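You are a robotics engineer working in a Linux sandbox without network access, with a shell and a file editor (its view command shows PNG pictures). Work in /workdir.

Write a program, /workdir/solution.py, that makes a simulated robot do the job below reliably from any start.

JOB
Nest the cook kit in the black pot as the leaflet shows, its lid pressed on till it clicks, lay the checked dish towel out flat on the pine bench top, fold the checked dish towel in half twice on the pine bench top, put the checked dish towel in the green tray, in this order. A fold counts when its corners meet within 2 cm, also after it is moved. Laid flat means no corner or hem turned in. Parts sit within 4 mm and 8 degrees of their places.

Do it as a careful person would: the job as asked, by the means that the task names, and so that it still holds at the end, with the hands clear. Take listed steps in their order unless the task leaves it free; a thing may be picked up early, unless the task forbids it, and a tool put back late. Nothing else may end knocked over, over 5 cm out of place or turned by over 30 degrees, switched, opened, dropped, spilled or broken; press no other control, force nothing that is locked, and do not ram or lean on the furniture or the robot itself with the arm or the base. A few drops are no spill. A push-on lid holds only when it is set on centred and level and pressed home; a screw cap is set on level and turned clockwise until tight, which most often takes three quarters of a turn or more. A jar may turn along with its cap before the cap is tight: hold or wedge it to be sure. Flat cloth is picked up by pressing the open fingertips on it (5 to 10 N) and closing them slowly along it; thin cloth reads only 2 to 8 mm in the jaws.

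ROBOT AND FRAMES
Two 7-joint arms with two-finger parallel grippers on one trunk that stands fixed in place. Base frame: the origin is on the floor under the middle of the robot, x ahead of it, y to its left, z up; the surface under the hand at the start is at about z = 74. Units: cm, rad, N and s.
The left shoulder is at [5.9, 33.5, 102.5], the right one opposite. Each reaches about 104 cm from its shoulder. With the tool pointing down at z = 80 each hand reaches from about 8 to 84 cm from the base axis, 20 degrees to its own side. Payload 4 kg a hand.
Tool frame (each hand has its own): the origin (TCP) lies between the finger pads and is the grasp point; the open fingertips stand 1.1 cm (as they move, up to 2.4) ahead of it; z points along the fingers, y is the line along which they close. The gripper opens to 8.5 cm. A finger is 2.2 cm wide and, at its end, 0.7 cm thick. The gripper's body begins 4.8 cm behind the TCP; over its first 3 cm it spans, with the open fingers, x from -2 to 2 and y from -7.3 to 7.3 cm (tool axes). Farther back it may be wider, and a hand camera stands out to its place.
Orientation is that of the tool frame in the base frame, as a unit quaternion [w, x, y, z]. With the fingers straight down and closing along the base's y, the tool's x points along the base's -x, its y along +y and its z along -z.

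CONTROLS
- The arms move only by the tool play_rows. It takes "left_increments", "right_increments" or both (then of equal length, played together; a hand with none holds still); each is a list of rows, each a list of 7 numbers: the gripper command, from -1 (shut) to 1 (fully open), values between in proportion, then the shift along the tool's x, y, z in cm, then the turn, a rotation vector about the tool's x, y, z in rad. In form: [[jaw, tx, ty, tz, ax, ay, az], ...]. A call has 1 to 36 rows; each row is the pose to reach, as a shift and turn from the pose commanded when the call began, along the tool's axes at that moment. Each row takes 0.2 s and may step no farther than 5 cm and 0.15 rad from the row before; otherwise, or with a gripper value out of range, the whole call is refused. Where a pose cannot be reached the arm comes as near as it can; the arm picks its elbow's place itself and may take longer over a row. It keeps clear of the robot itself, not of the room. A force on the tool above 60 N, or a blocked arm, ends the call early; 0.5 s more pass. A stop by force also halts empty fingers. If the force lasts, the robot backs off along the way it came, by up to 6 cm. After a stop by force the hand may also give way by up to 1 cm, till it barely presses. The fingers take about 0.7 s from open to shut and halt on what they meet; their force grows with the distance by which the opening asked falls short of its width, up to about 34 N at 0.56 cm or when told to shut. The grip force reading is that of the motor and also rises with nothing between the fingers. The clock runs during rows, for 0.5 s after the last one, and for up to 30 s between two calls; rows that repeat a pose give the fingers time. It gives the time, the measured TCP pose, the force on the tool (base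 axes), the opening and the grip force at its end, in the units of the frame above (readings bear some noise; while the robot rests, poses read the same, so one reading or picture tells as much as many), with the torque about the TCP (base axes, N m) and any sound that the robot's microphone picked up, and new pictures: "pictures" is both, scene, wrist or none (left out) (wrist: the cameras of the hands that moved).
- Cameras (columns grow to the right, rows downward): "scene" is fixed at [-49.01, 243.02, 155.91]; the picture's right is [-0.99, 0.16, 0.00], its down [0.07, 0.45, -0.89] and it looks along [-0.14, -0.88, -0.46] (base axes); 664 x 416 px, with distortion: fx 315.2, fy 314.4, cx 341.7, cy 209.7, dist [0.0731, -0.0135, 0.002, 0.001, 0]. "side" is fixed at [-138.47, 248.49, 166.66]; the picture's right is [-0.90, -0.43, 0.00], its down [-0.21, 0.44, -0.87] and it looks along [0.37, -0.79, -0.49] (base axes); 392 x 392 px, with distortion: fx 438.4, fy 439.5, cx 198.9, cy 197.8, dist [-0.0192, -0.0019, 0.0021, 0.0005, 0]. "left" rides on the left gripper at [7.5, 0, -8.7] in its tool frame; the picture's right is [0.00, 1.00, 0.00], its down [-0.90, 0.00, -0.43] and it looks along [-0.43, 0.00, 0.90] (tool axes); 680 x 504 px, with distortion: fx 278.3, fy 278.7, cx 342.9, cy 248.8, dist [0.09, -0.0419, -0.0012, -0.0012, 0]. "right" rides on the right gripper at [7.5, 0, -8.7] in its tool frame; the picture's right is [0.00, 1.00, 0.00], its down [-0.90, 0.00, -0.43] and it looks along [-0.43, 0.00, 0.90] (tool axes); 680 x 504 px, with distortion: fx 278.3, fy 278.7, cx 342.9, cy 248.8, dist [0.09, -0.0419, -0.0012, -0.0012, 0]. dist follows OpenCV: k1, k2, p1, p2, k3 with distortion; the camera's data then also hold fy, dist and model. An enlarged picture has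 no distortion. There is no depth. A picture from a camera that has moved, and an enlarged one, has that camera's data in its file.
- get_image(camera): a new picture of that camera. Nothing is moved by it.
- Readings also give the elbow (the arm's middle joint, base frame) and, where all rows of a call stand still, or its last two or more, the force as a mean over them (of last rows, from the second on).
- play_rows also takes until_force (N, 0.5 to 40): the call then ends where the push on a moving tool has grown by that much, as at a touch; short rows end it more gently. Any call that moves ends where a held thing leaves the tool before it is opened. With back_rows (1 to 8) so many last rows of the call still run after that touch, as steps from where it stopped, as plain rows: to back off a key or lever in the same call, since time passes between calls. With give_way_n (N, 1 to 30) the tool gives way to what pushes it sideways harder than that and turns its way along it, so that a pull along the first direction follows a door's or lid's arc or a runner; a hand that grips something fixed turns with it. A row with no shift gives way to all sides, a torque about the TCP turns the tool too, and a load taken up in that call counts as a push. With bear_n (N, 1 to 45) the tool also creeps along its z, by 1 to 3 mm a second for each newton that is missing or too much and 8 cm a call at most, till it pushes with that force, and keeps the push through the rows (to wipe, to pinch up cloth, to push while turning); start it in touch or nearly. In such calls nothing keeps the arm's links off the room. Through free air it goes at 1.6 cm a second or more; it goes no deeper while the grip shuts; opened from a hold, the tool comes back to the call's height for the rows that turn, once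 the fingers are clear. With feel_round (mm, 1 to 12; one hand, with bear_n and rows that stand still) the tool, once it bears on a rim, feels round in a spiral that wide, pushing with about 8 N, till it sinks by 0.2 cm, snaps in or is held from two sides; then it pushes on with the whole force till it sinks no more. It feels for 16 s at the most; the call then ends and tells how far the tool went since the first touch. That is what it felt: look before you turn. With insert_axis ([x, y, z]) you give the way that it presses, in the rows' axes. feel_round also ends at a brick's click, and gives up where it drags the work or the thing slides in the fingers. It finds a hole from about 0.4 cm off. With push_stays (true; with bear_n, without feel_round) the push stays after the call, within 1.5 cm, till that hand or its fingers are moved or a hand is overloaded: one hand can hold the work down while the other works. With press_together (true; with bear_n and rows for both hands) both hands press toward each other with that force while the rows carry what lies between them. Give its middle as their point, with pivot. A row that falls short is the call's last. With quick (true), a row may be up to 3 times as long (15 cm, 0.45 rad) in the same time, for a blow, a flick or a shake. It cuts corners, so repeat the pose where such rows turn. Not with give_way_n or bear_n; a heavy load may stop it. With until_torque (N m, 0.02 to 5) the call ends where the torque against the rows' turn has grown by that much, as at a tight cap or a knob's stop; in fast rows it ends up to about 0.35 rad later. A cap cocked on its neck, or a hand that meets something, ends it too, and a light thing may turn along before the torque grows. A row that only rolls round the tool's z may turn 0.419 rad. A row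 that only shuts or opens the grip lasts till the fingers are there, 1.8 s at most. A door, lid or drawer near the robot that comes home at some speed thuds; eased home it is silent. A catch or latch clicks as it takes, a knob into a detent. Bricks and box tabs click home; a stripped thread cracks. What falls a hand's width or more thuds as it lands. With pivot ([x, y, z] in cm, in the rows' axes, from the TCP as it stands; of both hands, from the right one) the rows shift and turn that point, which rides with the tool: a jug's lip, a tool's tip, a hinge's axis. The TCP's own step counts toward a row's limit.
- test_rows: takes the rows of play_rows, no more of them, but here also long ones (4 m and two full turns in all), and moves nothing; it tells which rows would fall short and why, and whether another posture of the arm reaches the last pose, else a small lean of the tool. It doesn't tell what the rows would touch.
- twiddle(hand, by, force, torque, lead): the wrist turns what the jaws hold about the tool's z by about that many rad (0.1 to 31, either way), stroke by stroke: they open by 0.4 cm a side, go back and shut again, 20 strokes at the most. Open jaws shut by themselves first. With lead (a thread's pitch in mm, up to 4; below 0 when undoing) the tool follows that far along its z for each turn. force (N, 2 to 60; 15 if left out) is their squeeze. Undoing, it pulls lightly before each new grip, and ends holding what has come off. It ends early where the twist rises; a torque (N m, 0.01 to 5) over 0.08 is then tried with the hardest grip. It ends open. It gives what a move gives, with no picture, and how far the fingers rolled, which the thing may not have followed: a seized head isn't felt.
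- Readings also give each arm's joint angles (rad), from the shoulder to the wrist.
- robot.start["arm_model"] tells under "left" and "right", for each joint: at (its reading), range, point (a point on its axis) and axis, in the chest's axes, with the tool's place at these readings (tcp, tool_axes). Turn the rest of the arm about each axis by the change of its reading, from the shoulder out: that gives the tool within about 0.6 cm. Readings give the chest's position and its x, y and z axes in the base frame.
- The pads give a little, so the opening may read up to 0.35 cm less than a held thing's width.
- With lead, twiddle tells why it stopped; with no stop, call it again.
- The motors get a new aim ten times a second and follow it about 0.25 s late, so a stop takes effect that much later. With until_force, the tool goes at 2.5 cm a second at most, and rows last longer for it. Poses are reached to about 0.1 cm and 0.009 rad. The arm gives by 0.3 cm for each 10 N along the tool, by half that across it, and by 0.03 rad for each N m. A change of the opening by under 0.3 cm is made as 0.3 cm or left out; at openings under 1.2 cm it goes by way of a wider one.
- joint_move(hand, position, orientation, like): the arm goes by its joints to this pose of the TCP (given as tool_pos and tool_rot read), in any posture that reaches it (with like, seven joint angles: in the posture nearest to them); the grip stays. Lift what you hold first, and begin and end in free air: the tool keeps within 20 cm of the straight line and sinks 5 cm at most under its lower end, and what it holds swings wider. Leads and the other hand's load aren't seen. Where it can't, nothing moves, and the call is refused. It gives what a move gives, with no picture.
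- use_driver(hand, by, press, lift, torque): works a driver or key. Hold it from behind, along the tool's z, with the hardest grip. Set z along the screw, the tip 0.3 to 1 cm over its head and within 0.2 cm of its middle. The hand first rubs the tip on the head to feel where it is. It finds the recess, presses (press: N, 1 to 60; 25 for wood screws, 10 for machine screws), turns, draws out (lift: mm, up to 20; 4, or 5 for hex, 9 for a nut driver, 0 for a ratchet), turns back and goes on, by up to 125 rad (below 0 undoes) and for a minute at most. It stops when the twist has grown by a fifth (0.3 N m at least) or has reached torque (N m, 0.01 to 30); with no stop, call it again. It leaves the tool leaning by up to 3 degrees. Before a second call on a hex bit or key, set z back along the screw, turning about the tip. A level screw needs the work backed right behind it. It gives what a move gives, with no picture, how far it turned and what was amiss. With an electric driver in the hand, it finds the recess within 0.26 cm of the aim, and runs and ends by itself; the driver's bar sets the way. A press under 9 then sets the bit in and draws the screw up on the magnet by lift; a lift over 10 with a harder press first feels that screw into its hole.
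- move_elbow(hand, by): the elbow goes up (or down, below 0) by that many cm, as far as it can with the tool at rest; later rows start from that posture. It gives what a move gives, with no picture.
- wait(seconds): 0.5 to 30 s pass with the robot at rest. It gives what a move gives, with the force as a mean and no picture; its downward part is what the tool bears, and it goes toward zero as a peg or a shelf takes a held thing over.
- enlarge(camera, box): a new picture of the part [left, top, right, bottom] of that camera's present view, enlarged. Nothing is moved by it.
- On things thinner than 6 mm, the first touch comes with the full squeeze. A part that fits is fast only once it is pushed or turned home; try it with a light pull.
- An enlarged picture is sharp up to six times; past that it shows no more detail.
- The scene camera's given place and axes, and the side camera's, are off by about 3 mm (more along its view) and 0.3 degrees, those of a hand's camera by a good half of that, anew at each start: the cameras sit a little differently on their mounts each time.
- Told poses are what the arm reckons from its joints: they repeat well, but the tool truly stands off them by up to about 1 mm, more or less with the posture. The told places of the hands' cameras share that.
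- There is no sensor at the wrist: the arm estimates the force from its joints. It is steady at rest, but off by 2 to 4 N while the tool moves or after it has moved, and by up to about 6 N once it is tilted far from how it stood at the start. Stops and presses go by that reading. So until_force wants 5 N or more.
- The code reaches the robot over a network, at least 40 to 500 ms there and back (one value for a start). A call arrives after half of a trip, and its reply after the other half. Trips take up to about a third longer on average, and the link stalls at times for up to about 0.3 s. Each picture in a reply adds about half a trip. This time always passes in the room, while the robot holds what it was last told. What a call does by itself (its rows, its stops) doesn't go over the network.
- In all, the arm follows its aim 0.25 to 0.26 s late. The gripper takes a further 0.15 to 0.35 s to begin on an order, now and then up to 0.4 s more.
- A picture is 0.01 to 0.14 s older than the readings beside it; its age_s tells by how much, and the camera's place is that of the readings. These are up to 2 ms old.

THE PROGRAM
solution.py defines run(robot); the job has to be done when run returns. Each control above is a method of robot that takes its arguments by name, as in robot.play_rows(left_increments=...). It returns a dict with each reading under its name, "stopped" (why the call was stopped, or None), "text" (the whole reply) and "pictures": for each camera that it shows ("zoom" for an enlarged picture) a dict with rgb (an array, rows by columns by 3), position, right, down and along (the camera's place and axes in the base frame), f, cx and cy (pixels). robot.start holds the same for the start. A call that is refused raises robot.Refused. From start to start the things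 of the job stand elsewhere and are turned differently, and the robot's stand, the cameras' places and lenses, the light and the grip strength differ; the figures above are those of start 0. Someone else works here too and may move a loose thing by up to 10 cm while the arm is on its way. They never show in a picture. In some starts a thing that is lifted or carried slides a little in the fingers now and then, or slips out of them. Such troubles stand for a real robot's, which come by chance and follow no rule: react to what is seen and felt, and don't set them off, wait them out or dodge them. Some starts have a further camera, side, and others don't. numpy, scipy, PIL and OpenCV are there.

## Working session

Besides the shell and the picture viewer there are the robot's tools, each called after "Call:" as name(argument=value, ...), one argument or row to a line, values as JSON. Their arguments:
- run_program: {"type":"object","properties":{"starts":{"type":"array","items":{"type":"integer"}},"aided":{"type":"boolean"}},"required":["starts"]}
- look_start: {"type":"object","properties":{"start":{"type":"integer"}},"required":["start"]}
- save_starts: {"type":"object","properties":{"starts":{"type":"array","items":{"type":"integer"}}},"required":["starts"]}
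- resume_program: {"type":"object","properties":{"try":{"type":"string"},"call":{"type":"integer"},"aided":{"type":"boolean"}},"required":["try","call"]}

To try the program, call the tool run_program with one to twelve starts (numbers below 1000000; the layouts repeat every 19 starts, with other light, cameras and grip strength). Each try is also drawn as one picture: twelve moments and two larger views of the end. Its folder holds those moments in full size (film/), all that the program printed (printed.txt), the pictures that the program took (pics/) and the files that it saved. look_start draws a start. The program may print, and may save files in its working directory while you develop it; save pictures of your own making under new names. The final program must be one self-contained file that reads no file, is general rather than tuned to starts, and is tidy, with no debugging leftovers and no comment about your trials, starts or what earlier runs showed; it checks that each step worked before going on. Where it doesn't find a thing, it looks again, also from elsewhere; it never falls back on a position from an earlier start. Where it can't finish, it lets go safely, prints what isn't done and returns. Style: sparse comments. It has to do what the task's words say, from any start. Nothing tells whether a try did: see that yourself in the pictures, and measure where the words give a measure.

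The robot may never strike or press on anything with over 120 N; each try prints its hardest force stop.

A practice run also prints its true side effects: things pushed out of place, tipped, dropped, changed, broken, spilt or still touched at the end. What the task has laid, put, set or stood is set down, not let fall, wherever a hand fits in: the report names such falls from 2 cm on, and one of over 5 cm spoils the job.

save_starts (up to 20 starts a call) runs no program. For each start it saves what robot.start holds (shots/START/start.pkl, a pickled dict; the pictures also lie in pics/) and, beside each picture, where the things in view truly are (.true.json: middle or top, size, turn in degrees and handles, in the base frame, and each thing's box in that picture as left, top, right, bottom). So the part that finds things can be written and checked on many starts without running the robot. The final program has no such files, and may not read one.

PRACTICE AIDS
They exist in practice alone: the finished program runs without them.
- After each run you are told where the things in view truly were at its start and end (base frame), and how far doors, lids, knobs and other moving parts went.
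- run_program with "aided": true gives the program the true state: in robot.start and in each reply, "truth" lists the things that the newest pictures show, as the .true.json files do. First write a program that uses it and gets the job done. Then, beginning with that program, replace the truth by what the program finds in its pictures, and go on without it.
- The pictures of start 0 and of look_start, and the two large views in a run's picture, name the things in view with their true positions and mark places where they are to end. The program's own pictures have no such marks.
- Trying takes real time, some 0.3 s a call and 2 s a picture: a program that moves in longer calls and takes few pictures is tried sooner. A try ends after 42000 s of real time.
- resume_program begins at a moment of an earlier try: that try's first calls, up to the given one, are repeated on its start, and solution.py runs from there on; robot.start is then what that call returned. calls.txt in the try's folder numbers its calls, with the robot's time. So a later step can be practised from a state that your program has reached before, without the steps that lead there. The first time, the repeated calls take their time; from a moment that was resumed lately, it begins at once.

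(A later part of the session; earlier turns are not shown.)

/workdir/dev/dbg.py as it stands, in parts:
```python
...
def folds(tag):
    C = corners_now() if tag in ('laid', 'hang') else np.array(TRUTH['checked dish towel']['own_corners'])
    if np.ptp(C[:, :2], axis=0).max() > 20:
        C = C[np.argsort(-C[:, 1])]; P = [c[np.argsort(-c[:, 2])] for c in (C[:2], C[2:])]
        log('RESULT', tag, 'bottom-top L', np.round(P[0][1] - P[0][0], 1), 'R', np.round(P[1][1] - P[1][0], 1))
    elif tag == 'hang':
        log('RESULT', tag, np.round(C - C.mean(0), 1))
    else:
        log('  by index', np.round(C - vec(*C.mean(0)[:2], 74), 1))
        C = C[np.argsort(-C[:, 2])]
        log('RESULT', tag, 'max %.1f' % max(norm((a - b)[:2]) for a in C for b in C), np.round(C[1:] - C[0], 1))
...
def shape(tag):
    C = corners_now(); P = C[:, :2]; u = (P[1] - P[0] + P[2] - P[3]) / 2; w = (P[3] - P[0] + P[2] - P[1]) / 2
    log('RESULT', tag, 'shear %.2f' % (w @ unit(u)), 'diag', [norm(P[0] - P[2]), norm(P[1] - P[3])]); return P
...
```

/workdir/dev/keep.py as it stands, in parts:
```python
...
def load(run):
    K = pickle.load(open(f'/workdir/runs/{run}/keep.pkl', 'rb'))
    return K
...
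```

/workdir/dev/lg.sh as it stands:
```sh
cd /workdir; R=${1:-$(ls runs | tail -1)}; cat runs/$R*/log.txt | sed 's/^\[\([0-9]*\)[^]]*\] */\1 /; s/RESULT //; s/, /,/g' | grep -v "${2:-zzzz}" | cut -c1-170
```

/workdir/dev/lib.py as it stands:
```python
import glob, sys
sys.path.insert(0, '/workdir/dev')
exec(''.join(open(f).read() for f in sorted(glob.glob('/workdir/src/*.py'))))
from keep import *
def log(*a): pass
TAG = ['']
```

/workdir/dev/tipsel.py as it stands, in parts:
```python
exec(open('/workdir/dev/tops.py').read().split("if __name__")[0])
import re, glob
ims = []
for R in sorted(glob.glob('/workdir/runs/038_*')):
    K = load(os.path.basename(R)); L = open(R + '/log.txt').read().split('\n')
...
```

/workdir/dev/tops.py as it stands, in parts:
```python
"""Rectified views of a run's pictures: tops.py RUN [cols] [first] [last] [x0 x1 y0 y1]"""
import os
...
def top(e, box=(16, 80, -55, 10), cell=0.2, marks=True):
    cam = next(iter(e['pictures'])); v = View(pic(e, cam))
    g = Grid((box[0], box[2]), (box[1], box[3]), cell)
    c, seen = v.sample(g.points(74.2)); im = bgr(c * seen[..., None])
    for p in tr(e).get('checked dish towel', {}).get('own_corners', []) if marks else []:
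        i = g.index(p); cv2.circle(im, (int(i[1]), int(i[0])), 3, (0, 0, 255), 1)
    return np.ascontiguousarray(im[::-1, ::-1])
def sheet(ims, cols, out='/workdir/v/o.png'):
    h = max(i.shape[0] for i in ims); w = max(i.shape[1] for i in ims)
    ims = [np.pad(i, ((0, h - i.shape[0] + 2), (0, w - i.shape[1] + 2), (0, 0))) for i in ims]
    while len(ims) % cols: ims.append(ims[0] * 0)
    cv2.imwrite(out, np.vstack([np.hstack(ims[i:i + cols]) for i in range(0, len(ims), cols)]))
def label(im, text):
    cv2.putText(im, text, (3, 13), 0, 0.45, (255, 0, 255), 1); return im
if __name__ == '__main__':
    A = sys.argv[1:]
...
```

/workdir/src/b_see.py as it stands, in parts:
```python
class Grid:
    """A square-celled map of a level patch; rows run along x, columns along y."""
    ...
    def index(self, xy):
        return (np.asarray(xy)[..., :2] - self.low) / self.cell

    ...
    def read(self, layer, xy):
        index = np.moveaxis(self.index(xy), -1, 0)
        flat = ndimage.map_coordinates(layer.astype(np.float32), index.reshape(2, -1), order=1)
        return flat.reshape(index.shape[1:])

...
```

Call:
run_program(
  starts=[112,113,114,115,116,117,118,119,120,121,122,123],
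  aided=true,
)

```text
start 112: the program ran to its end; ended at 881 s after 420 calls; force stops 0; side effects: none; picture: runs/072_start112/film.png
truly, at the start (base frame, cm): windscreen ring middle [56.1, 30.0, 77.7], turned 177.0 degrees; brass dish middle [35.9, 31.3, 75.9], turned 14.0 degrees; purple can stove middle [46.5, 34.5, 77.2], turned -90.0 degrees; orange flame cover middle [46.3, 17.5, 76.7], turned -90.0 degrees; white fuel measure middle [43.6, 28.2, 75.7], turned -100.0 degrees; billy lid middle [36.3, 20.0, 76.3], turned -90.0 degrees; checked dish towel middle [52.1, -9.6, 76.3], its own corners [[54.0, -23.0, 74.1], [47.8, -13.0, 74.1], [58.4, 2.4, 74.1], [56.8, -14.5, 77.8]], 18% lying open; pine bench top top [66.5, -10.5, 74.0], turned 90.0 degrees; camp tray top [44.6, -40.5, 74.4], turned -91.0 degrees; cook kit board middle [47.5, 26.0, 75.0], turned -90.0 degrees; black billy pot middle [57.3, 18.8, 78.8], turned -90.0 degrees
truly, at the end (base frame, cm): windscreen ring middle [57.6, 19.0, 78.0], turned 176.0 degrees; brass dish middle [57.5, 18.9, 76.2], turned 13.0 degrees; purple can stove middle [57.4, 19.1, 77.7], turned -90.0 degrees; orange flame cover middle [57.6, 19.1, 79.7], turned -90.0 degrees; billy lid middle [57.5, 19.0, 83.4], turned -89.0 degrees; checked dish towel middle [45.6, -40.2, 75.1], its own corners [[37.6, -29.4, 74.7], [38.5, -29.9, 74.5], [35.1, -32.4, 74.9], [37.5, -29.5, 74.5]], 25% lying open; pine bench top top [66.5, -10.5, 74.0], turned 90.0 degrees; camp tray top [44.5, -40.4, 74.4], turned -91.0 degrees; green tray middle [44.5, -40.4, 75.5], turned -91.0 degrees; cook kit board middle [47.5, 26.0, 75.0], turned -90.0 degrees; black billy pot middle [57.5, 19.0, 78.8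], turned -91.0 degrees; green camp t-shirt middle [76.1, -46.0, 77.5], its own corners (two of the hem, then the upper outer ends) [[84.2, -46.5, 74.2], [76.6, -48.3, 74.1], [74.5, -36.2, 74.1], [82.2, -53.3, 74.3]], the middle of its top edge [66.9, -40.7, 74.2], 17% lying open
truly, parts that move: brown kit box right side turns from 90 (shut) to 0 (open) degrees: 0 at the start, 0 to 0 on the way, 0 at the end

start 113: the program ran to its end; ended at 939 s after 435 calls; force stops 0; side effects: none; picture: runs/072_start113/film.png
truly, at the start (base frame, cm): windscreen ring middle [53.1, 37.2, 77.7], turned -139.0 degrees; brass dish middle [30.1, 36.0, 75.9], turned 127.0 degrees; purple can stove middle [41.5, 34.5, 77.2], turned -90.0 degrees; orange flame cover middle [41.3, 17.5, 76.7], turned -90.0 degrees; white fuel measure middle [49.1, 27.2, 75.7], turned -150.0 degrees; billy lid middle [27.4, 17.7, 76.3], turned -96.0 degrees; checked dish towel middle [52.7, -5.8, 76.5], its own corners [[53.0, -19.5, 74.1], [48.2, -8.9, 74.1], [60.0, 5.4, 74.1], [53.4, -9.5, 79.6]], 17% lying open; pine bench top top [61.5, -10.5, 74.0], turned 90.0 degrees; camp tray top [42.2, -45.7, 74.4], turned -85.0 degrees; black billy pot middle [52.3, 18.8, 78.8], turned -90.0 degrees; cook kit board middle [42.5, 26.0, 75.0], turned -90.0 degrees
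truly, at the end (base frame, cm): windscreen ring middle [52.5, 19.4, 78.0], turned -138.0 degrees; brass dish middle [52.4, 19.3, 76.2], turned 128.0 degrees; purple can stove middle [52.3, 19.4, 77.7], turned -90.0 degrees; orange flame cover middle [52.5, 19.3, 79.7], turned -90.0 degrees; billy lid middle [52.4, 19.3, 83.4], turned -96.0 degrees; checked dish towel middle [44.5, -45.3, 75.0], its own corners [[35.3, -35.6, 74.7], [35.5, -36.2, 74.9], [35.1, -36.3, 75.8], [35.7, -35.5, 74.5]], 24% lying open; pine bench top top [61.5, -10.5, 74.0], turned 90.0 degrees; camp tray top [42.5, -45.8, 74.4], turned -85.0 degrees; green tray middle [42.5, -45.8, 75.5], turned -85.0 degrees; cook kit board middle [42.5, 26.0, 75.0], turned -90.0 degrees; black billy pot middle [52.4, 19.3, 78.8], turned -91.0 degrees; green camp t-shirt middle [71.1, -46.0, 77.5], its own corners (two of the hem, then the upper outer ends) [[79.2, -46.5, 74.2], [71.6, -48.3, 74.1], [69.5, -36.2, 74.1], [77.2, -53.3, 74.3]], the middle of its top edge [61.9, -40.7, 74.2], 17% lying open
truly, parts that move: brown kit box right side turns from 90 (shut) to 0 (open) degrees: 0 at the start, 0 to 0 on the way, 0 at the end

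start 114: the program ran to its end; ended at 782 s after 357 calls; force stops 0; side effects: none; picture: runs/072_start114/film.png
truly, at the start (base frame, cm): windscreen ring middle [52.5, 23.5, 77.7], turned -90.0 degrees; brass dish middle [31.0, 20.2, 75.9], turned 76.0 degrees; purple can stove middle [41.5, 24.5, 77.2], turned -90.0 degrees; orange flame cover middle [41.3, 7.5, 76.7], turned -90.0 degrees; white fuel measure middle [42.2, 14.9, 75.7], turned 149.0 degrees; billy lid middle [29.2, 8.0, 76.3], turned -14.0 degrees; checked dish towel middle [44.8, -21.9, 76.7], its own corners [[47.0, -34.4, 74.1], [41.2, -24.8, 74.1], [51.6, -10.4, 74.1], [45.3, -27.0, 80.6]], 15% lying open; pine bench top top [61.5, -20.5, 74.0], turned 90.0 degrees; camp tray top [40.0, -56.0, 74.4], turned -93.0 degrees; cook kit board middle [42.5, 16.0, 75.0], turned -90.0 degrees; black billy pot middle [52.3, 8.8, 78.8], turned -90.0 degrees
truly, at the end (base frame, cm): windscreen ring middle [52.3, 8.8, 78.0], turned -90.0 degrees; brass dish middle [52.3, 8.9, 76.2], turned 78.0 degrees; purple can stove middle [52.4, 8.8, 77.7], turned -71.0 degrees; orange flame cover middle [52.5, 8.7, 79.7], turned -90.0 degrees; billy lid middle [52.2, 8.9, 83.4], turned -13.0 degrees; checked dish towel middle [40.5, -55.8, 75.1], its own corners [[38.6, -47.1, 74.5], [33.9, -44.5, 75.1], [32.3, -45.2, 74.7], [32.5, -45.7, 74.5]], 24% lying open; pine bench top top [61.5, -20.5, 74.0], turned 90.0 degrees; camp tray top [39.8, -55.6, 74.4], turned -93.0 degrees; green tray middle [39.8, -55.6, 75.5], turned -93.0 degrees; cook kit board middle [42.5, 16.0, 75.0], turned -90.0 degrees; black billy pot middle [52.2, 8.9, 78.8], turned -90.0 degrees; green camp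 t-shirt middle [71.1, -56.0, 77.5], its own corners (two of the hem, then the upper outer ends) [[79.2, -56.4, 74.2], [71.6, -58.3, 74.1], [69.5, -46.1, 74.1], [77.2, -63.3, 74.3]], the middle of its top edge [62.0, -50.7, 74.2], 17% lying open
truly, parts that move: brown kit box right side turns from 90 (shut) to 0 (open) degrees: 0 at the start, 0 to 0 on the way, 0 at the end

start 115: the program ran to its end; ended at 763 s after 387 calls; force stops 0; side effects: none; picture: runs/072_start115/film.png
truly, at the start (base frame, cm): windscreen ring middle [57.5, 28.5, 77.7], turned -90.0 degrees; brass dish middle [34.9, 32.8, 75.9], turned -20.0 degrees; purple can stove middle [45.6, 30.7, 77.2], turned 144.0 degrees; orange flame cover middle [46.3, 12.5, 76.7], turned -90.0 degrees; white fuel measure middle [48.4, 20.1, 75.7], turned -54.0 degrees; billy lid middle [34.9, 14.5, 76.3], turned 75.0 degrees; checked dish towel middle [60.3, -8.6, 76.5], its own corners [[59.9, -23.6, 74.1], [56.1, -12.4, 74.1], [66.7, 2.9, 74.1], [69.9, -8.1, 74.1]], 18% lying open; pine bench top top [66.5, -15.5, 74.0], turned 90.0 degrees; camp tray top [47.2, -41.7, 74.4], turned -76.0 degrees; cook kit board middle [47.5, 21.0, 75.0], turned -90.0 degrees; black billy pot middle [57.3, 13.8, 78.8], turned -90.0 degrees; green tray middle [47.2, -41.7, 75.5], turned -76.0 degrees; cook kit leaflet middle [91.9, -15.1, 87.3], turned -103.0 degrees
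truly, at the end (base frame, cm): windscreen ring middle [57.5, 13.7, 78.0], turned -90.0 degrees; brass dish middle [57.4, 13.8, 76.2], turned -19.0 degrees; purple can stove middle [57.5, 13.7, 77.7], turned 144.0 degrees; orange flame cover middle [57.5, 13.6, 79.7], turned -90.0 degrees; billy lid middle [57.4, 13.7, 83.4], turned 75.0 degrees; checked dish towel middle [48.5, -40.8, 75.1], its own corners [[41.7, -29.1, 74.6], [40.8, -32.5, 76.1], [38.7, -32.7, 75.1], [39.0, -30.8, 74.5]], 26% lying open; pine bench top top [66.5, -15.5, 74.0], turned 90.0 degrees; camp tray top [47.6, -41.9, 74.4], turned -76.0 degrees; green tray middle [47.6, -41.9, 75.5], turned -76.0 degrees; cook kit board middle [47.5, 21.0, 75.0], turned -90.0 degrees; black billy pot middle [57.4, 13.7, 78.8], turned -90.0 degrees; green camp t-shirt middle [76.1, -51.0, 77.5], its own corners (two of the hem, then the upper outer ends) [[84.2, -51.4, 74.2], [76.6, -53.3, 74.1], [74.5, -41.1, 74.1], [82.2, -58.3, 74.3]], the middle of its top edge [67.0, -45.7, 74.2], 17% lying open
truly, parts that move: brown kit box right side turns from 90 (shut) to 0 (open) degrees: 0 at the start, 0 to 0 on the way, 0 at the end

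start 116: the program ran to its end; ended at 785 s after 388 calls; force stops 0; side effects: none; picture: runs/072_start116/film.png
truly, at the start (base frame, cm): windscreen ring middle [62.1, 37.1, 77.7], turned 12.0 degrees; brass dish middle [39.5, 33.6, 75.9], turned -15.0 degrees; purple can stove middle [49.2, 33.9, 77.2], turned -1.0 degrees; orange flame cover middle [51.3, 17.5, 76.7], turned -90.0 degrees; white fuel measure middle [50.5, 26.2, 75.7], turned -90.0 degrees; billy lid middle [38.7, 18.7, 76.3], turned -70.0 degrees; checked dish towel middle [64.3, -3.9, 76.7], its own corners [[66.1, -17.5, 74.1], [61.7, -7.4, 74.1], [70.6, 8.5, 74.1], [61.5, -8.9, 80.5]], 15% lying open; pine bench top top [71.5, -10.5, 74.0], turned 90.0 degrees; camp tray top [49.7, -48.4, 74.4], turned -88.0 degrees; cook kit board middle [52.5, 26.0, 75.0], turned -90.0 degrees; black billy pot middle [62.3, 18.8, 78.8], turned -90.0 degrees
truly, at the end (base frame, cm): windscreen ring middle [62.5, 19.1, 78.0], turned 12.0 degrees; brass dish middle [62.5, 18.9, 76.2], turned -15.0 degrees; purple can stove middle [62.4, 19.0, 77.7], turned -1.0 degrees; orange flame cover middle [62.6, 19.0, 79.7], turned -90.0 degrees; billy lid middle [62.5, 19.0, 83.4], turned -70.0 degrees; checked dish towel middle [51.3, -48.0, 74.9], its own corners [[39.7, -40.3, 74.6], [43.0, -37.9, 74.8], [43.4, -37.5, 74.5], [42.0, -38.7, 74.6]], 27% lying open; pine bench top top [71.5, -10.5, 74.0], turned 90.0 degrees; camp tray top [49.8, -48.5, 74.4], turned -88.0 degrees; green tray middle [49.8, -48.5, 75.5], turned -88.0 degrees; cook kit board middle [52.5, 26.0, 75.0], turned -90.0 degrees; black billy pot middle [62.5, 19.0, 78.8], turned -89.0 degrees; green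 camp t-shirt middle [81.1, -46.0, 77.5], its own corners (two of the hem, then the upper outer ends) [[89.2, -46.5, 74.2], [81.6, -48.3, 74.1], [79.5, -36.2, 74.1], [87.2, -53.3, 74.3]], the middle of its top edge [71.9, -40.7, 74.2], 17% lying open
truly, parts that move: brown kit box right side turns from 90 (shut) to 0 (open) degrees: 0 at the start, 0 to 0 on the way, 0 at the end

start 117: the program ran to its end; ended at 738 s after 366 calls; force stops 0; side effects: none; picture: runs/072_start117/film.png
truly, at the start (base frame, cm): windscreen ring middle [52.5, 42.3, 77.7], turned -74.0 degrees; brass dish middle [31.9, 36.5, 75.9], turned 25.0 degrees; purple can stove middle [41.5, 39.5, 77.2], turned -90.0 degrees; orange flame cover middle [41.3, 22.5, 76.7], turned -90.0 degrees; white fuel measure middle [41.5, 33.3, 75.7], turned -104.0 degrees; billy lid middle [31.3, 25.0, 76.3], turned -90.0 degrees; checked dish towel middle [49.6, -0.3, 76.9], its own corners [[50.0, -13.5, 74.1], [46.1, -2.9, 74.1], [57.1, 9.3, 74.1], [47.3, -5.7, 80.5]], 15% lying open; pine bench top top [61.5, -5.5, 74.0], turned 90.0 degrees; camp tray top [41.5, -42.3, 74.4], turned -98.0 degrees; cook kit board middle [42.5, 31.0, 75.0], turned -90.0 degrees; black billy pot middle [52.3, 23.8, 78.8], turned -90.0 degrees
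truly, at the end (base frame, cm): windscreen ring middle [52.4, 23.8, 78.0], turned -75.0 degrees; brass dish middle [52.5, 23.9, 76.2], turned 27.0 degrees; purple can stove middle [52.6, 23.7, 77.7], turned -90.0 degrees; orange flame cover middle [52.6, 23.9, 79.7], turned -90.0 degrees; billy lid middle [52.4, 23.8, 83.4], turned -90.0 degrees; checked dish towel middle [42.4, -42.6, 74.8], its own corners [[32.1, -32.3, 74.8], [35.4, -32.4, 74.9], [36.0, -31.9, 74.5], [35.3, -31.0, 75.3]], 28% lying open; pine bench top top [61.5, -5.5, 74.0], turned 90.0 degrees; camp tray top [41.6, -42.4, 74.4], turned -98.0 degrees; green tray middle [41.6, -42.4, 75.5], turned -98.0 degrees; cook kit board middle [42.5, 31.0, 75.0], turned -90.0 degrees; black billy pot middle [52.4, 23.8, 78.8], turned -90.0 degrees; green camp t-shirt middle [71.1, -41.0, 77.5], its own corners (two of the hem, then the upper outer ends) [[79.2, -41.5, 74.2], [71.6, -43.3, 74.1], [69.5, -31.2, 74.1], [77.2, -48.3, 74.3]], the middle of its top edge [61.9, -35.7, 74.2], 17% lying open
truly, parts that move: brown kit box right side turns from 90 (shut) to 0 (open) degrees: 0 at the start, 0 to 0 on the way, 0 at the end; brown kit box right lid wing turns from 90 (shut) to 0 (open) degrees: 0 at the start, 0 to 0 on the way, 0 at the end

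start 118: the program ran to its end; ended at 663 s after 346 calls; force stops 0; side effects: none; picture: runs/072_start118/film.png
truly, at the start (base frame, cm): windscreen ring middle [56.3, 25.7, 77.7], turned -166.0 degrees; brass dish middle [33.0, 25.8, 75.9], turned -19.0 degrees; purple can stove middle [46.5, 24.5, 77.2], turned -90.0 degrees; orange flame cover middle [46.3, 7.5, 76.7], turned -90.0 degrees; white fuel measure middle [46.9, 17.6, 75.7], turned 73.0 degrees; billy lid middle [36.3, 10.0, 76.3], turned -90.0 degrees; checked dish towel middle [53.0, -13.7, 76.3], its own corners [[53.5, -26.6, 74.1], [48.2, -18.0, 74.1], [60.7, -5.3, 74.1], [63.2, -14.0, 74.7]], 17% lying open; pine bench top top [66.5, -20.5, 74.0], turned 90.0 degrees; camp tray top [48.4, -55.3, 74.4], turned -91.0 degrees; cook kit board middle [47.5, 16.0, 75.0], turned -90.0 degrees; black billy pot middle [57.3, 8.8, 78.8], turned -90.0 degrees; cook kit leaflet middle [89.9, -19.3, 87.3], turned -77.0 degrees
truly, at the end (base frame, cm): windscreen ring middle [57.5, 8.8, 78.0], turned -166.0 degrees; brass dish middle [57.4, 8.8, 76.2], turned -18.0 degrees; purple can stove middle [57.3, 8.8, 77.7], turned -95.0 degrees; orange flame cover middle [57.4, 8.7, 79.7], turned -90.0 degrees; billy lid middle [57.5, 8.7, 83.4], turned -93.0 degrees; checked dish towel middle [50.5, -54.8, 75.1], its own corners [[40.4, -44.9, 75.0], [42.3, -45.8, 74.5], [41.9, -45.7, 74.7], [39.0, -47.9, 74.5]], 26% lying open; pine bench top top [66.5, -20.5, 74.0], turned 90.0 degrees; camp tray top [48.3, -54.8, 74.4], turned -91.0 degrees; green tray middle [48.3, -54.8, 75.5], turned -91.0 degrees; cook kit board middle [47.5, 16.0, 75.0], turned -90.0 degrees; black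 billy pot middle [57.5, 8.7, 78.8], turned -90.0 degrees; green camp t-shirt middle [76.1, -56.0, 77.5], its own corners (two of the hem, then the upper outer ends) [[84.2, -56.5, 74.2], [76.6, -58.3, 74.1], [74.5, -46.2, 74.1], [82.2, -63.3, 74.3]], the middle of its top edge [66.9, -50.7, 74.2], 17% lying open

start 119: the program ran to its end; ended at 735 s after 350 calls; force stops 0; side effects: none; picture: runs/072_start119/film.png
truly, at the start (base frame, cm): windscreen ring middle [51.1, 27.0, 77.7], turned -4.0 degrees; brass dish middle [27.6, 26.5, 75.9], turned 163.0 degrees; purple can stove middle [41.5, 29.5, 77.2], turned -90.0 degrees; orange flame cover middle [41.3, 12.5, 76.7], turned -90.0 degrees; white fuel measure middle [40.5, 21.2, 75.7], turned -90.0 degrees; billy lid middle [31.3, 15.0, 76.3], turned -90.0 degrees; checked dish towel middle [56.9, -13.4, 76.3], its own corners [[56.5, -27.1, 74.1], [52.6, -17.2, 74.1], [62.1, 0.4, 74.1], [63.4, -16.8, 74.6]], 19% lying open; pine bench top top [61.5, -15.5, 74.0], turned 90.0 degrees; camp tray top [41.6, -48.5, 74.4], turned -73.0 degrees; black billy pot middle [52.3, 13.8, 78.8], turned -90.0 degrees; cook kit board middle [42.5, 21.0, 75.0], turned -90.0 degrees; cook kit leaflet middle [88.2, -20.6, 87.3], turned -81.0 degrees
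truly, at the end (base frame, cm): windscreen ring middle [52.4, 13.9, 78.0], turned -5.0 degrees; brass dish middle [52.5, 13.9, 76.2], turned 163.0 degrees; purple can stove middle [52.6, 13.9, 77.7], turned -89.0 degrees; orange flame cover middle [52.5, 13.9, 79.7], turned -91.0 degrees; billy lid middle [52.4, 13.9, 83.4], turned -90.0 degrees; checked dish towel middle [41.9, -48.2, 75.0], its own corners [[31.1, -39.9, 75.6], [33.7, -41.3, 75.1], [31.3, -40.8, 75.0], [31.0, -40.3, 75.0]], 25% lying open; pine bench top top [61.5, -15.5, 74.0], turned 90.0 degrees; camp tray top [41.6, -48.4, 74.4], turned -73.0 degrees; green tray middle [41.6, -48.4, 75.5], turned -73.0 degrees; cook kit board middle [42.5, 21.0, 75.0], turned -90.0 degrees; black billy pot middle [52.4, 13.9, 78.8], turned -91.0 degrees; green camp t-shirt middle [71.1, -51.0, 77.5], its own corners (two of the hem, then the upper outer ends) [[79.2, -51.5, 74.2], [71.6, -53.3, 74.1], [69.5, -41.2, 74.1], [77.2, -58.3, 74.3]], the middle of its top edge [61.9, -45.7, 74.2], 17% lying open
truly, parts that move: brown kit box right side turns from 90 (shut) to 0 (open) degrees: 0 at the start, 0 to 0 on the way, 0 at the end; brown kit box right lid wing turns from 90 (shut) to 0 (open) degrees: 0 at the start, 0 to 0 on the way, 0 at the end

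start 120: the program ran to its end; ended at 666 s after 309 calls; force stops 0; side effects: none; picture: runs/072_start120/film.png
truly, at the start (base frame, cm): windscreen ring middle [52.2, 21.5, 77.7], turned -166.0 degrees; brass dish middle [29.2, 27.1, 75.9], turned 143.0 degrees; purple can stove middle [41.5, 24.5, 77.2], turned -90.0 degrees; orange flame cover middle [41.3, 7.5, 76.7], turned -90.0 degrees; white fuel measure middle [40.5, 16.2, 75.7], turned -90.0 degrees; billy lid middle [31.3, 10.0, 76.3], turned -90.0 degrees; checked dish towel middle [52.2, -15.7, 76.6], its own corners [[53.8, -29.5, 74.1], [48.5, -17.7, 74.1], [58.5, -6.3, 74.1], [48.2, -20.0, 77.8]], 16% lying open; pine bench top top [61.5, -20.5, 74.0], turned 90.0 degrees; camp tray top [43.7, -54.5, 74.4], turned -82.0 degrees; black billy pot middle [52.3, 8.8, 78.8], turned -90.0 degrees; cook kit board middle [42.5, 16.0, 75.0], turned -90.0 degrees; green tray middle [43.7, -54.5, 75.5], turned -82.0 degrees; cook kit leaflet middle [88.7, -26.8, 87.3], turned -91.0 degrees
truly, at the end (base frame, cm): windscreen ring middle [52.6, 8.8, 78.0], turned -166.0 degrees; brass dish middle [52.8, 8.7, 76.2], turned 143.0 degrees; purple can stove middle [52.6, 8.6, 77.7], turned -95.0 degrees; orange flame cover middle [52.7, 8.6, 79.7], turned -90.0 degrees; billy lid middle [52.6, 8.7, 83.4], turned -90.0 degrees; checked dish towel middle [46.0, -54.1, 74.9], its own corners [[32.9, -48.8, 74.5], [35.7, -46.4, 74.6], [36.1, -45.5, 74.5], [35.4, -46.4, 74.7]], 27% lying open; pine bench top top [61.5, -20.5, 74.0], turned 90.0 degrees; camp tray top [43.7, -54.5, 74.4], turned -82.0 degrees; green tray middle [43.7, -54.5, 75.5], turned -82.0 degrees; cook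 kit board middle [42.5, 16.0, 75.0], turned -90.0 degrees; black billy pot middle [52.6, 8.7, 78.8], turned -90.0 degrees; green camp t-shirt middle [71.1, -56.0, 77.5], its own corners (two of the hem, then the upper outer ends) [[79.2, -56.5, 74.2], [71.6, -58.3, 74.1], [69.5, -46.2, 74.1], [77.2, -63.3, 74.3]], the middle of its top edge [61.9, -50.7, 74.2], 17% lying open

start 121: the program ran to its end; ended at 693 s after 351 calls; force stops 0; side effects: none; picture: runs/072_start121/film.png
truly, at the start (base frame, cm): windscreen ring middle [58.7, 28.0, 77.7], turned 85.0 degrees; brass dish middle [32.7, 22.3, 75.9], turned -146.0 degrees; purple can stove middle [47.5, 27.5, 77.2], turned -131.0 degrees; orange flame cover middle [46.3, 7.5, 76.7], turned -90.0 degrees; white fuel measure middle [46.7, 13.9, 75.7], turned 114.0 degrees; billy lid middle [36.3, 10.0, 76.3], turned -90.0 degrees; checked dish towel middle [57.9, -19.1, 76.8], its own corners [[60.9, -33.4, 74.1], [54.5, -24.3, 74.1], [62.0, -7.5, 74.1], [57.9, -24.0, 81.0]], 16% lying open; pine bench top top [66.5, -20.5, 74.0], turned 90.0 degrees; camp tray top [46.7, -57.7, 74.4], turned -91.0 degrees; cook kit board middle [47.5, 16.0, 75.0], turned -90.0 degrees; black billy pot middle [57.3, 8.8, 78.8], turned -90.0 degrees
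truly, at the end (base frame, cm): windscreen ring middle [57.4, 8.7, 78.0], turned 84.0 degrees; brass dish middle [57.3, 8.7, 76.2], turned -147.0 degrees; purple can stove middle [57.4, 8.7, 77.7], turned -132.0 degrees; orange flame cover middle [57.4, 8.6, 79.7], turned -91.0 degrees; billy lid middle [57.4, 8.6, 83.4], turned -93.0 degrees; checked dish towel middle [47.6, -57.2, 74.9], its own corners [[39.9, -45.1, 75.7], [40.4, -47.7, 74.5], [38.6, -48.9, 74.5], [38.4, -46.8, 74.5]], 28% lying open; pine bench top top [66.5, -20.5, 74.0], turned 90.0 degrees; camp tray top [46.6, -57.7, 74.4], turned -91.0 degrees; green tray middle [46.6, -57.7, 75.5], turned -91.0 degrees; cook kit board middle [47.5, 16.0, 75.0], turned -90.0 degrees; black billy pot middle [57.4, 8.6, 78.8], turned -91.0 degrees; green camp t-shirt middle [76.1, -56.0, 77.5], its own corners (two of the hem, then the upper outer ends) [[84.2, -56.4, 74.2], [76.6, -58.3, 74.1], [74.5, -46.1, 74.1], [82.2, -63.3, 74.3]], the middle of its top edge [67.0, -50.7, 74.2], 17% lying open

start 122: the program ran to its end; ended at 730 s after 376 calls; force stops 0; side effects: none; picture: runs/072_start122/film.png
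truly, at the start (base frame, cm): windscreen ring middle [52.5, 38.5, 77.7], turned -90.0 degrees; brass dish middle [29.6, 42.7, 75.9], turned -130.0 degrees; purple can stove middle [41.0, 42.3, 77.2], turned 83.0 degrees; orange flame cover middle [41.3, 22.5, 76.7], turned -90.0 degrees; white fuel measure middle [43.9, 29.9, 75.7], turned 157.0 degrees; billy lid middle [31.3, 25.0, 76.3], turned -90.0 degrees; checked dish towel middle [47.9, -3.9, 76.2], its own corners [[52.5, -16.9, 74.1], [45.5, -7.9, 74.1], [49.6, 10.6, 74.1], [56.9, -3.3, 74.3]], 19% lying open; pine bench top top [61.5, -5.5, 74.0], turned 90.0 degrees; camp tray top [41.8, -34.6, 74.4], turned -89.0 degrees; black billy pot middle [52.3, 23.8, 78.8], turned -90.0 degrees; cook kit board middle [42.5, 31.0, 75.0], turned -90.0 degrees
truly, at the end (base frame, cm): windscreen ring middle [52.6, 24.1, 78.0], turned -90.0 degrees; brass dish middle [52.5, 24.2, 76.2], turned -130.0 degrees; purple can stove middle [52.4, 24.1, 77.7], turned 62.0 degrees; orange flame cover middle [52.6, 24.1, 79.7], turned -90.0 degrees; billy lid middle [52.4, 24.0, 83.4], turned -90.0 degrees; checked dish towel middle [42.8, -34.4, 74.9], its own corners [[34.4, -24.0, 74.9], [34.4, -24.1, 74.5], [35.9, -23.3, 74.5], [34.3, -24.4, 75.0]], 26% lying open; pine bench top top [61.5, -5.5, 74.0], turned 90.0 degrees; camp tray top [41.6, -34.8, 74.4], turned -90.0 degrees; green tray middle [41.6, -34.8, 75.5], turned -90.0 degrees; cook kit board middle [42.5, 31.0, 75.0], turned -90.0 degrees; black billy pot middle [52.4, 24.0, 78.8], turned -90.0 degrees; green camp t-shirt middle [71.1, -41.0, 77.5], its own corners (two of the hem, then the upper outer ends) [[79.2, -41.5, 74.2], [71.6, -43.3, 74.1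], [69.5, -31.2, 74.1], [77.2, -48.3, 74.3]], the middle of its top edge [61.9, -35.7, 74.2], 17% lying open
truly, parts that move: brown kit box right side turns from 90 (shut) to 0 (open) degrees: 0 at the start, 0 to 0 on the way, 0 at the end; brown kit box back wall turns from 90 (shut) to 0 (open) degrees: -0 at the start, -0 to -0 on the way, -0 at the end; brown kit box right lid wing turns from 90 (shut) to 0 (open) degrees: 0 at the start, 0 to 0 on the way, 0 at the end

start 123: the program ran to its end; ended at 639 s after 321 calls; force stops 0; side effects: none; picture: runs/072_start123/film.png
truly, at the start (base frame, cm): windscreen ring middle [52.5, 28.5, 77.7], turned -90.0 degrees; brass dish middle [29.1, 32.1, 75.9], turned 140.0 degrees; purple can stove middle [41.5, 29.5, 77.2], turned -90.0 degrees; orange flame cover middle [41.3, 12.5, 76.7], turned -90.0 degrees; white fuel measure middle [37.2, 20.4, 75.7], turned 167.0 degrees; billy lid middle [28.4, 15.3, 76.3], turned -2.0 degrees; checked dish towel middle [47.8, -8.7, 76.6], its own corners [[48.2, -21.5, 74.1], [44.4, -10.6, 74.1], [55.0, 0.8, 74.1], [49.8, -12.1, 80.6]], 15% lying open; pine bench top top [61.5, -15.5, 74.0], turned 90.0 degrees; camp tray top [43.2, -50.5, 74.4], turned -96.0 degrees; cook kit board middle [42.5, 21.0, 75.0], turned -90.0 degrees; black billy pot middle [52.3, 13.8, 78.8], turned -90.0 degrees
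truly, at the end (base frame, cm): windscreen ring middle [52.4, 13.7, 78.0], turned -90.0 degrees; brass dish middle [52.3, 13.6, 76.2], turned 141.0 degrees; purple can stove middle [52.4, 13.6, 77.7], turned -90.0 degrees; orange flame cover middle [52.4, 13.6, 79.7], turned -90.0 degrees; billy lid middle [52.3, 13.6, 83.4], turned -2.0 degrees; checked dish towel middle [43.8, -50.7, 75.0], its own corners [[33.6, -41.9, 74.5], [37.4, -39.0, 75.1], [37.7, -38.8, 74.5], [36.8, -40.9, 75.8]], 26% lying open; pine bench top top [61.5, -15.5, 74.0], turned 90.0 degrees; camp tray top [43.1, -50.5, 74.4], turned -97.0 degrees; green tray middle [43.1, -50.5, 75.5], turned -97.0 degrees; cook kit board middle [42.5, 21.0, 75.0], turned -90.0 degrees; black billy pot middle [52.3, 13.6, 78.8], turned -90.0 degrees; green camp t-shirt middle [71.1, -51.0, 77.5], its own corners (two of the hem, then the upper outer ends) [[79.2, -51.4, 74.2], [71.6, -53.3, 74.1], [69.5, -41.1, 74.1], [77.2, -58.3, 74.3]], the middle of its top edge [62.0, -45.7, 74.2], 17% lying open
truly, parts that move: brown kit box right side turns from 90 (shut) to 0 (open) degrees: 0 at the start, 0 to 0 on the way, 0 at the end
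```

```bash
cd /workdir && for s in 112 113 114 115 116 117 118 119 120 121 122 123; do echo "== $s"; sh dev/lg.sh 072_start$s | grep -E '^[0-9]+ (flat shear|fold1 b|quartered|pick stow|pinched max|laid max|stowed max|UPSET|kit F|aim back|lay [01] [-0-9.]+ [a-z]+ )' | sed 's/ at \[.*//; s/ diag.*//; s/bottom-top//' | awk '{ if ($2=="laid" && !seen) next; if ($2=="pick") seen=1; if ($2=="laid"||$2=="pinched") print $1,$2,$3,$4; else print }' | cut -c1-130; done
```

```text
== 112
183 UPSET stopped in row 6 (left hand): the force on the tool changed by as much as was asked; the commanded pose now lies on the 
253 lay 1 1 back 0.72 top 3.5 43.0 22.2 30.8 35.2
293 lay 0 1.00 plain 0.97 top 1.1 42.1 33.6 42.2 35.0
297 flat shear 1.71
307 flat shear 0.51
324 aim back [0.24,0.11]
342 fold1  L [-0.7,1.5,-1.3] R [0.1,-0.3,-0.5]
365 quartered max 3.8 [[0.6,0.8,0.2],[1.1,0.5,-0.2],[-1.7,-2.0,0.2],[0.1,0.7,-0.1]]
381 pick stow [6.6,5.9,10.0]
391 pinched max 4.0
396 laid max 4.2
403 stowed max 4.3 [[0.4,0.9,0.0],[1.4,0.4,-0.2],[-2.0,-2.2,0.2],[0.4,0.8,-0.2]]
== 113
246 lay 1 1 plain 0.96 top 1.9 43.1 32.4 43.2 35.2
277 lay 0 1.00 plain 0.98 top 0.8 42.6 34.9 43.1 35.3
281 flat shear 0.91
318 lay 1 1.00 plain 0.99 top 1.0 43.6 34.8 43.1 35.2
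322 flat shear -0.02
339 aim back [-0.01,0.19]
358 fold1  L [0.0,0.0,-0.4] R [0.4,-0.6,-0.9]
380 quartered max 1.9 [[0.2,0.2,-0.3],[-0.8,-0.3,-0.0],[-0.3,-0.0,0.9],[1.0,0.2,-0.5]]
396 pick stow [6.5,3.6,9.0]
405 pinched max 1.2
411 laid max 1.6
418 stowed max 1.7 [[-0.0,0.2,-0.3],[-0.0,-0.4,-0.1],[-0.3,-0.3,0.9],[0.3,0.4,-0.5]]
== 114
206 lay 0 1 plain 0.85 top 2.5 35.9 33.0 42.9 34.3
239 lay 1 1.00 plain 0.97 top 1.0 42.3 34.7 43.0 35.2
243 flat shear 0.42
260 aim back [-0.04,-0.19]
279 fold1  L [-0.1,-0.7,-0.5] R [0.5,-0.8,-0.4]
302 quartered max 2.9 [[1.4,0.5,-0.3],[0.9,0.9,0.5],[-1.2,-0.3,0.1],[-1.0,-1.2,-0.3]]
318 pick stow [6.5,3.6,9.0]
327 pinched max 3.6
333 laid max 6.5
340 stowed max 6.6 [[4.4,-1.3,-0.2],[-0.5,1.1,0.4],[-2.0,0.3,0.0],[-1.8,-0.2,-0.2]]
== 115
199 UPSET stopped in row 10 (left hand): the held thing left the tool; the commanded pose is now the measured one
238 lay 1 1.00 back 0.97 top 1.3 42.6 33.7 42.4 34.7
260 lay 1 1.00 back 0.96 top 1.2 42.7 33.7 42.0 34.3
264 flat shear 2.78
274 flat shear 0.82
291 aim back [0.01,0.26]
310 fold1  L [0.3,-0.6,-0.5] R [-0.3,-1.2,-0.8]
332 quartered max 2.9 [[1.1,0.8,-0.4],[1.0,0.3,1.1],[-1.1,0.1,-0.1],[-1.0,-1.1,-0.5]]
348 pick stow [6.5,3.6,9.0]
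357 pinched max 2.9
363 laid max 4.5
370 stowed max 4.6 [[2.1,1.7,-0.5],[0.4,-1.4,1.0],[-1.6,-1.0,0.0],[-0.8,0.7,-0.6]]
== 116
248 lay 0 1 back 0.97 top 0.9 42.4 34.7 42.9 35.0
252 flat shear 1.90
262 flat shear 1.02
272 flat shear 0.28
289 aim back [-0.3,0.03]
308 fold1  L [0.1,-0.4,-0.1] R [-0.1,-0.5,-0.1]
331 quartered max 4.6 [[-2.5,-1.7,-0.0],[0.9,0.6,0.0],[1.3,0.9,-0.2],[0.5,0.3,0.2]]
347 pick stow [6.6,5.9,10.0]
358 pinched max 4.1
364 laid max 4.7
371 stowed max 4.7 [[-2.3,-1.7,-0.0],[1.0,0.7,0.2],[1.5,1.1,-0.1],[-0.0,-0.0,-0.0]]
== 117
192 lay 0 1 back 0.83 top 2.8 35.9 31.5 33.8 35.2
223 lay 0 -1.00 plain 0.94 top 1.9 40.1 33.1 39.2 34.8
245 lay 1 1.00 plain 0.99 top 1.3 42.8 33.9 41.4 35.5
249 flat shear 1.96
266 aim back [-1.12,-0.57]
285 fold1  L [0.2,-0.8,-0.5] R [0.4,-0.7,-0.6]
311 quartered max 4.1 [[-2.6,-0.8,-0.0],[0.7,-0.7,-0.0],[1.4,0.1,-0.3],[0.5,1.3,0.4]]
327 pick stow [6.6,5.9,10.0]
336 pinched max 3.9
342 laid max 4.0
349 stowed max 3.9 [[-2.5,-0.8,-0.1],[0.7,-0.5,0.0],[1.3,0.2,-0.4],[0.4,1.0,0.4]]
== 118
217 lay 1 1 plain 0.96 top 1.6 41.9 34.8 43.1 34.6
221 flat shear 1.30
231 flat shear -0.17
248 aim back [-0.08,-0.01]
267 fold1  L [0.1,0.0,-0.2] R [0.6,-0.4,-0.4]
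291 quartered max 3.3 [[0.2,1.2,0.2],[1.0,0.1,-0.0],[0.7,-0.2,0.1],[-2.0,-1.2,-0.2]]
307 pick stow [6.6,5.9,10.0]
316 pinched max 3.5
322 laid max 3.6
329 stowed max 3.9 [[-0.5,1.2,0.2],[1.4,0.3,-0.2],[1.0,0.4,0.0],[-1.9,-1.8,-0.2]]
== 119
192 lay 1 1 back 0.86 top 1.6 38.8 34.8 33.2 34.8
223 lay 0 1.00 back 0.98 top 0.8 43.1 35.2 42.8 34.5
227 flat shear 1.28
237 flat shear -0.48
254 aim back [0.1,-0.11]
272 fold1  L [0.3,0.1,-0.5] R [0.2,-0.2,-0.1]
295 quartered max 4.2 [[-1.0,0.6,0.1],[2.6,-1.4,0.1],[-0.5,0.0,-0.1],[-1.0,0.6,-0.1]]
311 pick stow [6.5,3.6,9.0]
320 pinched max 4.0
326 laid max 2.9
333 stowed max 3.0 [[-0.4,0.8,0.5],[1.6,-1.3,-0.1],[-0.5,-0.1,-0.2],[-0.6,0.5,-0.2]]
== 120
192 lay 0 1 back 0.97 top 1.1 42.9 34.3 42.6 34.9
196 flat shear 0.43
213 aim back [-0.53,-0.35]
231 fold1  L [0.4,-0.2,-0.1] R [0.1,-0.7,-0.1]
254 quartered max 4.4 [[-2.5,-1.4,-0.1],[0.7,0.2,0.0],[1.2,0.9,-0.1],[0.7,0.3,0.1]]
270 pick stow [6.5,3.6,9.0]
279 pinched max 4.3
285 laid max 4.8
292 stowed max 4.7 [[-2.4,-1.7,-0.1],[0.7,0.3,0.0],[1.3,1.2,-0.1],[0.4,0.3,0.1]]
== 121
191 lay 1 1 plain 0.93 top 1.6 43.1 34.9 37.8 35.1
222 lay 1 1.00 back 0.97 top 1.5 42.5 34.8 43.2 33.7
226 flat shear 1.42
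236 flat shear -0.18
253 aim back [0.1,-0.07]
272 fold1  L [0.1,-0.1,-0.2] R [0.7,-0.5,-1.2]
295 quartered max 4.0 [[0.8,2.0,0.5],[1.1,-0.6,-0.2],[-0.6,-1.7,-0.2],[-1.2,0.2,-0.2]]
311 pick stow [6.6,5.9,10.0]
322 pinched max 4.1
327 laid max 4.4
334 stowed max 4.2 [[0.5,2.1,0.8],[1.0,-0.6,-0.3],[-0.7,-1.8,-0.3],[-1.0,0.3,-0.3]]
== 122
204 lay 1 1 plain 0.45 top 3.0 18.5 34.3 37.8 28.4
258 lay 0 1 back 0.97 top 0.9 43.1 34.4 43.1 35.3
263 flat shear -0.01
280 aim back [-0.16,-0.18]
298 fold1  L [0.3,-0.1,-0.9] R [0.3,-0.4,-0.1]
321 quartered max 1.6 [[-0.5,-0.3,0.2],[0.2,-0.1,-0.0],[0.8,0.4,-0.5],[-0.3,-0.2,0.4]]
337 pick stow [6.6,5.9,10.0]
347 pinched max 1.8
352 laid max 1.9
359 stowed max 2.0 [[-0.4,-0.0,0.2],[-0.4,-0.1,-0.2],[1.1,0.7,-0.2],[-0.5,-0.4,0.3]]
== 123
192 lay 0 1 back 0.96 top 1.1 42.1 34.7 41.8 34.0
196 flat shear 0.94
206 flat shear 0.36
223 aim back [-0.0,-0.18]
242 fold1  L [0.1,0.0,-0.2] R [0.1,-0.8,-0.9]
265 quartered max 4.9 [[-2.5,-2.0,-0.4],[0.6,0.8,-0.1],[1.3,1.2,-0.4],[0.7,0.0,0.8]]
281 pick stow [6.5,3.6,9.0]
291 pinched max 4.9
297 laid max 5.7
304 stowed max 5.2 [[-2.5,-2.1,-0.5],[0.9,1.2,0.1],[1.2,1.5,-0.5],[0.5,-0.7,0.8]]
```

```bash
cd /workdir && for s in 112 113 114 115 116 117 118 119 120 121 122 123; do echo "== $s"; awk '/RESULT fold1/{f=1} /RESULT quartered/{f=0} f' runs/072_start$s/log.txt | sed 's/^\[[^]]*\] *//; s/RESULT //; s/, /,/g' | grep -E 'pinched|hang|by index|UPSET' | cut -c1-150; done; cat > dev/tagpics.py <<'E'
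"""tagpics.py RUNPREFIX tag which cols cell half : rectified pictures round the towel"""
exec(open('/workdir/dev/tops.py').read().split("if __name__")[0])
import glob
pre, tag, which, cols, cell, half = sys.argv[1], sys.argv[2], eval(sys.argv[3]), int(sys.argv[4]), float(sys.argv[5]), float(sys.argv[6])
ims = []
for R in sorted(glob.glob('/workdir/runs/' + pre + '*')):
    K = load(os.path.basename(R)); I = [i for i, e in enumerate(K) if e['tag'] == tag and e['pictures']]
    for w in which:
        try: i = I[w]
        except IndexError: continue
        e = K[i]; t = tr(e).get('checked dish towel') or tr(K[i - 1])['checked dish towel']
        c = np.mean(t['own_corners'], 0) + (2, -2, 0) if tag == 'stack' else np.array(t.get('centre'))
        box = (c[0] - half, c[0] + half, c[1] - half, c[1] + half); im = top(e, box, cell, False); g = Grid((box[0], box[2]), (box[1], box[3]), cell)
        for k, p in enumerate(t['own_corners']):
            j = g.index(p); q = (int(g.shape[1] - 1 - j[1]), int(g.shape[0] - 1 - j[0])); cv2.circle(im, q, 3, (0, 0, 255), 1); cv2.putText(im, str(k), (q[0] + 3, q[1] + 10), 0, 0.35, (0, 0, 255), 1)
        ims.append(label(im, f'{R[-3:]}:{i}'))
sheet(ims, cols)
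E
python3 dev/tagpics.py 072 before "[0]" 4 0.1 15
```

```text
== 112
pinched l 0.36/39 r 0.52/5
pinched l 0.36/39 r 0.36/38
hang [[-1.2,1.0,0.7],[1.2,-0.1,1.5],[0.1,-1.8,-2.2],[-0.1,0.9,0.0]]
by index [[0.6,0.7,0.4],[1.2,0.4,0.1],[-1.8,-1.9,0.5],[0.1,0.7,0.2]]
== 113
pinched l 0.40/38 r 0.35/41
hang [[1.1,0.0,-0.2],[-0.6,-0.5,-0.4],[-1.9,0.2,0.4],[1.3,0.2,0.2]]
by index [[0.1,0.1,0.2],[-0.7,-0.4,0.5],[-0.3,0.0,1.4],[0.9,0.3,0.1]]
== 114
pinched l 0.52/3 r 0.55/4
pinched l 0.37/21 r 0.41/21
hang [[2.1,0.3,1.1],[-1.5,0.9,0.9],[-0.6,-0.2,-1.0],[0.0,-1.1,-0.9]]
by index [[1.5,0.7,0.1],[0.4,0.8,0.8],[-1.1,-0.3,0.5],[-0.7,-1.1,0.1]]
== 115
pinched l 0.35/28 r 0.35/22
hang [[1.5,0.6,0.7],[-1.5,0.5,1.3],[-0.8,0.0,-1.0],[0.9,-1.2,-1.1]]
by index [[1.2,0.7,0.1],[0.8,0.3,1.7],[-1.2,0.1,0.5],[-0.9,-1.1,0.1]]
== 116
pinched l 0.84/22 r 0.40/25
pinched l 0.36/25 r 0.40/25
hang [[-0.9,-1.7,-2.4],[-0.3,0.5,0.6],[1.4,0.7,0.8],[-0.4,0.4,0.9]]
by index [[-2.5,-1.9,0.3],[0.8,0.6,0.3],[1.3,0.9,0.1],[0.4,0.3,0.4]]
== 117
pinched l 0.41/23 r 0.87/20
pinched l 0.41/22 r 0.67/23
pinched l 0.41/23 r 0.72/20
pinched l 0.41/23 r 0.72/16
hang [[0.3,-0.7,-2.4],[-0.5,-1.0,0.7],[1.0,0.3,0.9],[-0.9,1.3,0.7]]
by index [[-2.6,-0.7,0.4],[0.7,-0.6,0.4],[1.4,0.2,0.1],[0.4,1.2,0.8]]
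== 118
pinched l 0.36/30 r 0.69/5
pinched l 0.36/30 r 0.36/6
pinched l 0.36/29 r 0.33/30
hang [[-1.2,1.1,0.4],[0.3,0.0,0.8],[0.3,-0.2,0.4],[0.7,-1.0,-1.6]]
by index [[-0.0,1.0,0.5],[1.1,0.1,0.3],[0.9,-0.1,0.3],[-2.0,-1.0,0.1]]
== 119
pinched l 0.59/6 r 0.32/45
pinched l 0.44/45 r 0.32/45
hang [[-1.2,-0.2,0.2],[1.0,-0.3,0.2],[0.1,1.0,-0.2],[0.1,-0.3,-0.2]]
by index [[-1.2,0.5,0.4],[2.7,-1.3,0.3],[-0.5,0.1,0.2],[-1.1,0.7,0.2]]
== 120
pinched l 0.53/4 r 0.35/31
pinched l 0.35/30 r 0.35/31
hang [[-0.8,-1.5,-2.3],[0.4,0.2,0.5],[1.6,0.9,1.0],[-1.0,0.2,0.9]]
by index [[-2.5,-1.5,0.1],[0.8,0.3,0.2],[1.3,1.0,0.1],[0.4,0.2,0.4]]
== 121
pinched l 0.53/3 r 0.89/27
pinched l 0.36/27 r 0.60/22
hang [[-1.9,1.8,1.0],[0.9,-0.7,0.8],[1.2,-1.5,-1.0],[-0.2,0.5,-1.0]]
by index [[0.6,1.9,0.9],[1.2,-0.6,0.1],[-0.5,-1.6,0.1],[-1.2,0.2,0.1]]
== 122
pinched l 0.41/39 r 0.59/6
pinched l 0.41/39 r 0.41/39
hang [[-0.2,-0.1,-0.4],[0.2,-0.2,-0.1],[1.8,0.5,0.3],[-1.6,-0.2,0.2]]
by index [[-0.5,-0.3,0.7],[0.2,-0.1,0.5],[0.8,0.4,0.1],[-0.4,-0.2,0.9]]
== 123
pinched l 0.43/12 r 0.43/11
pinched l 0.36/27 r 0.36/39
hang [[-0.3,-1.8,-2.5],[0.0,0.5,0.5],[1.0,1.0,0.9],[-0.8,0.5,1.1]]
by index [[-2.6,-2.0,0.1],[0.6,0.7,0.3],[1.3,1.1,0.1],[0.6,0.1,1.3]]
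```

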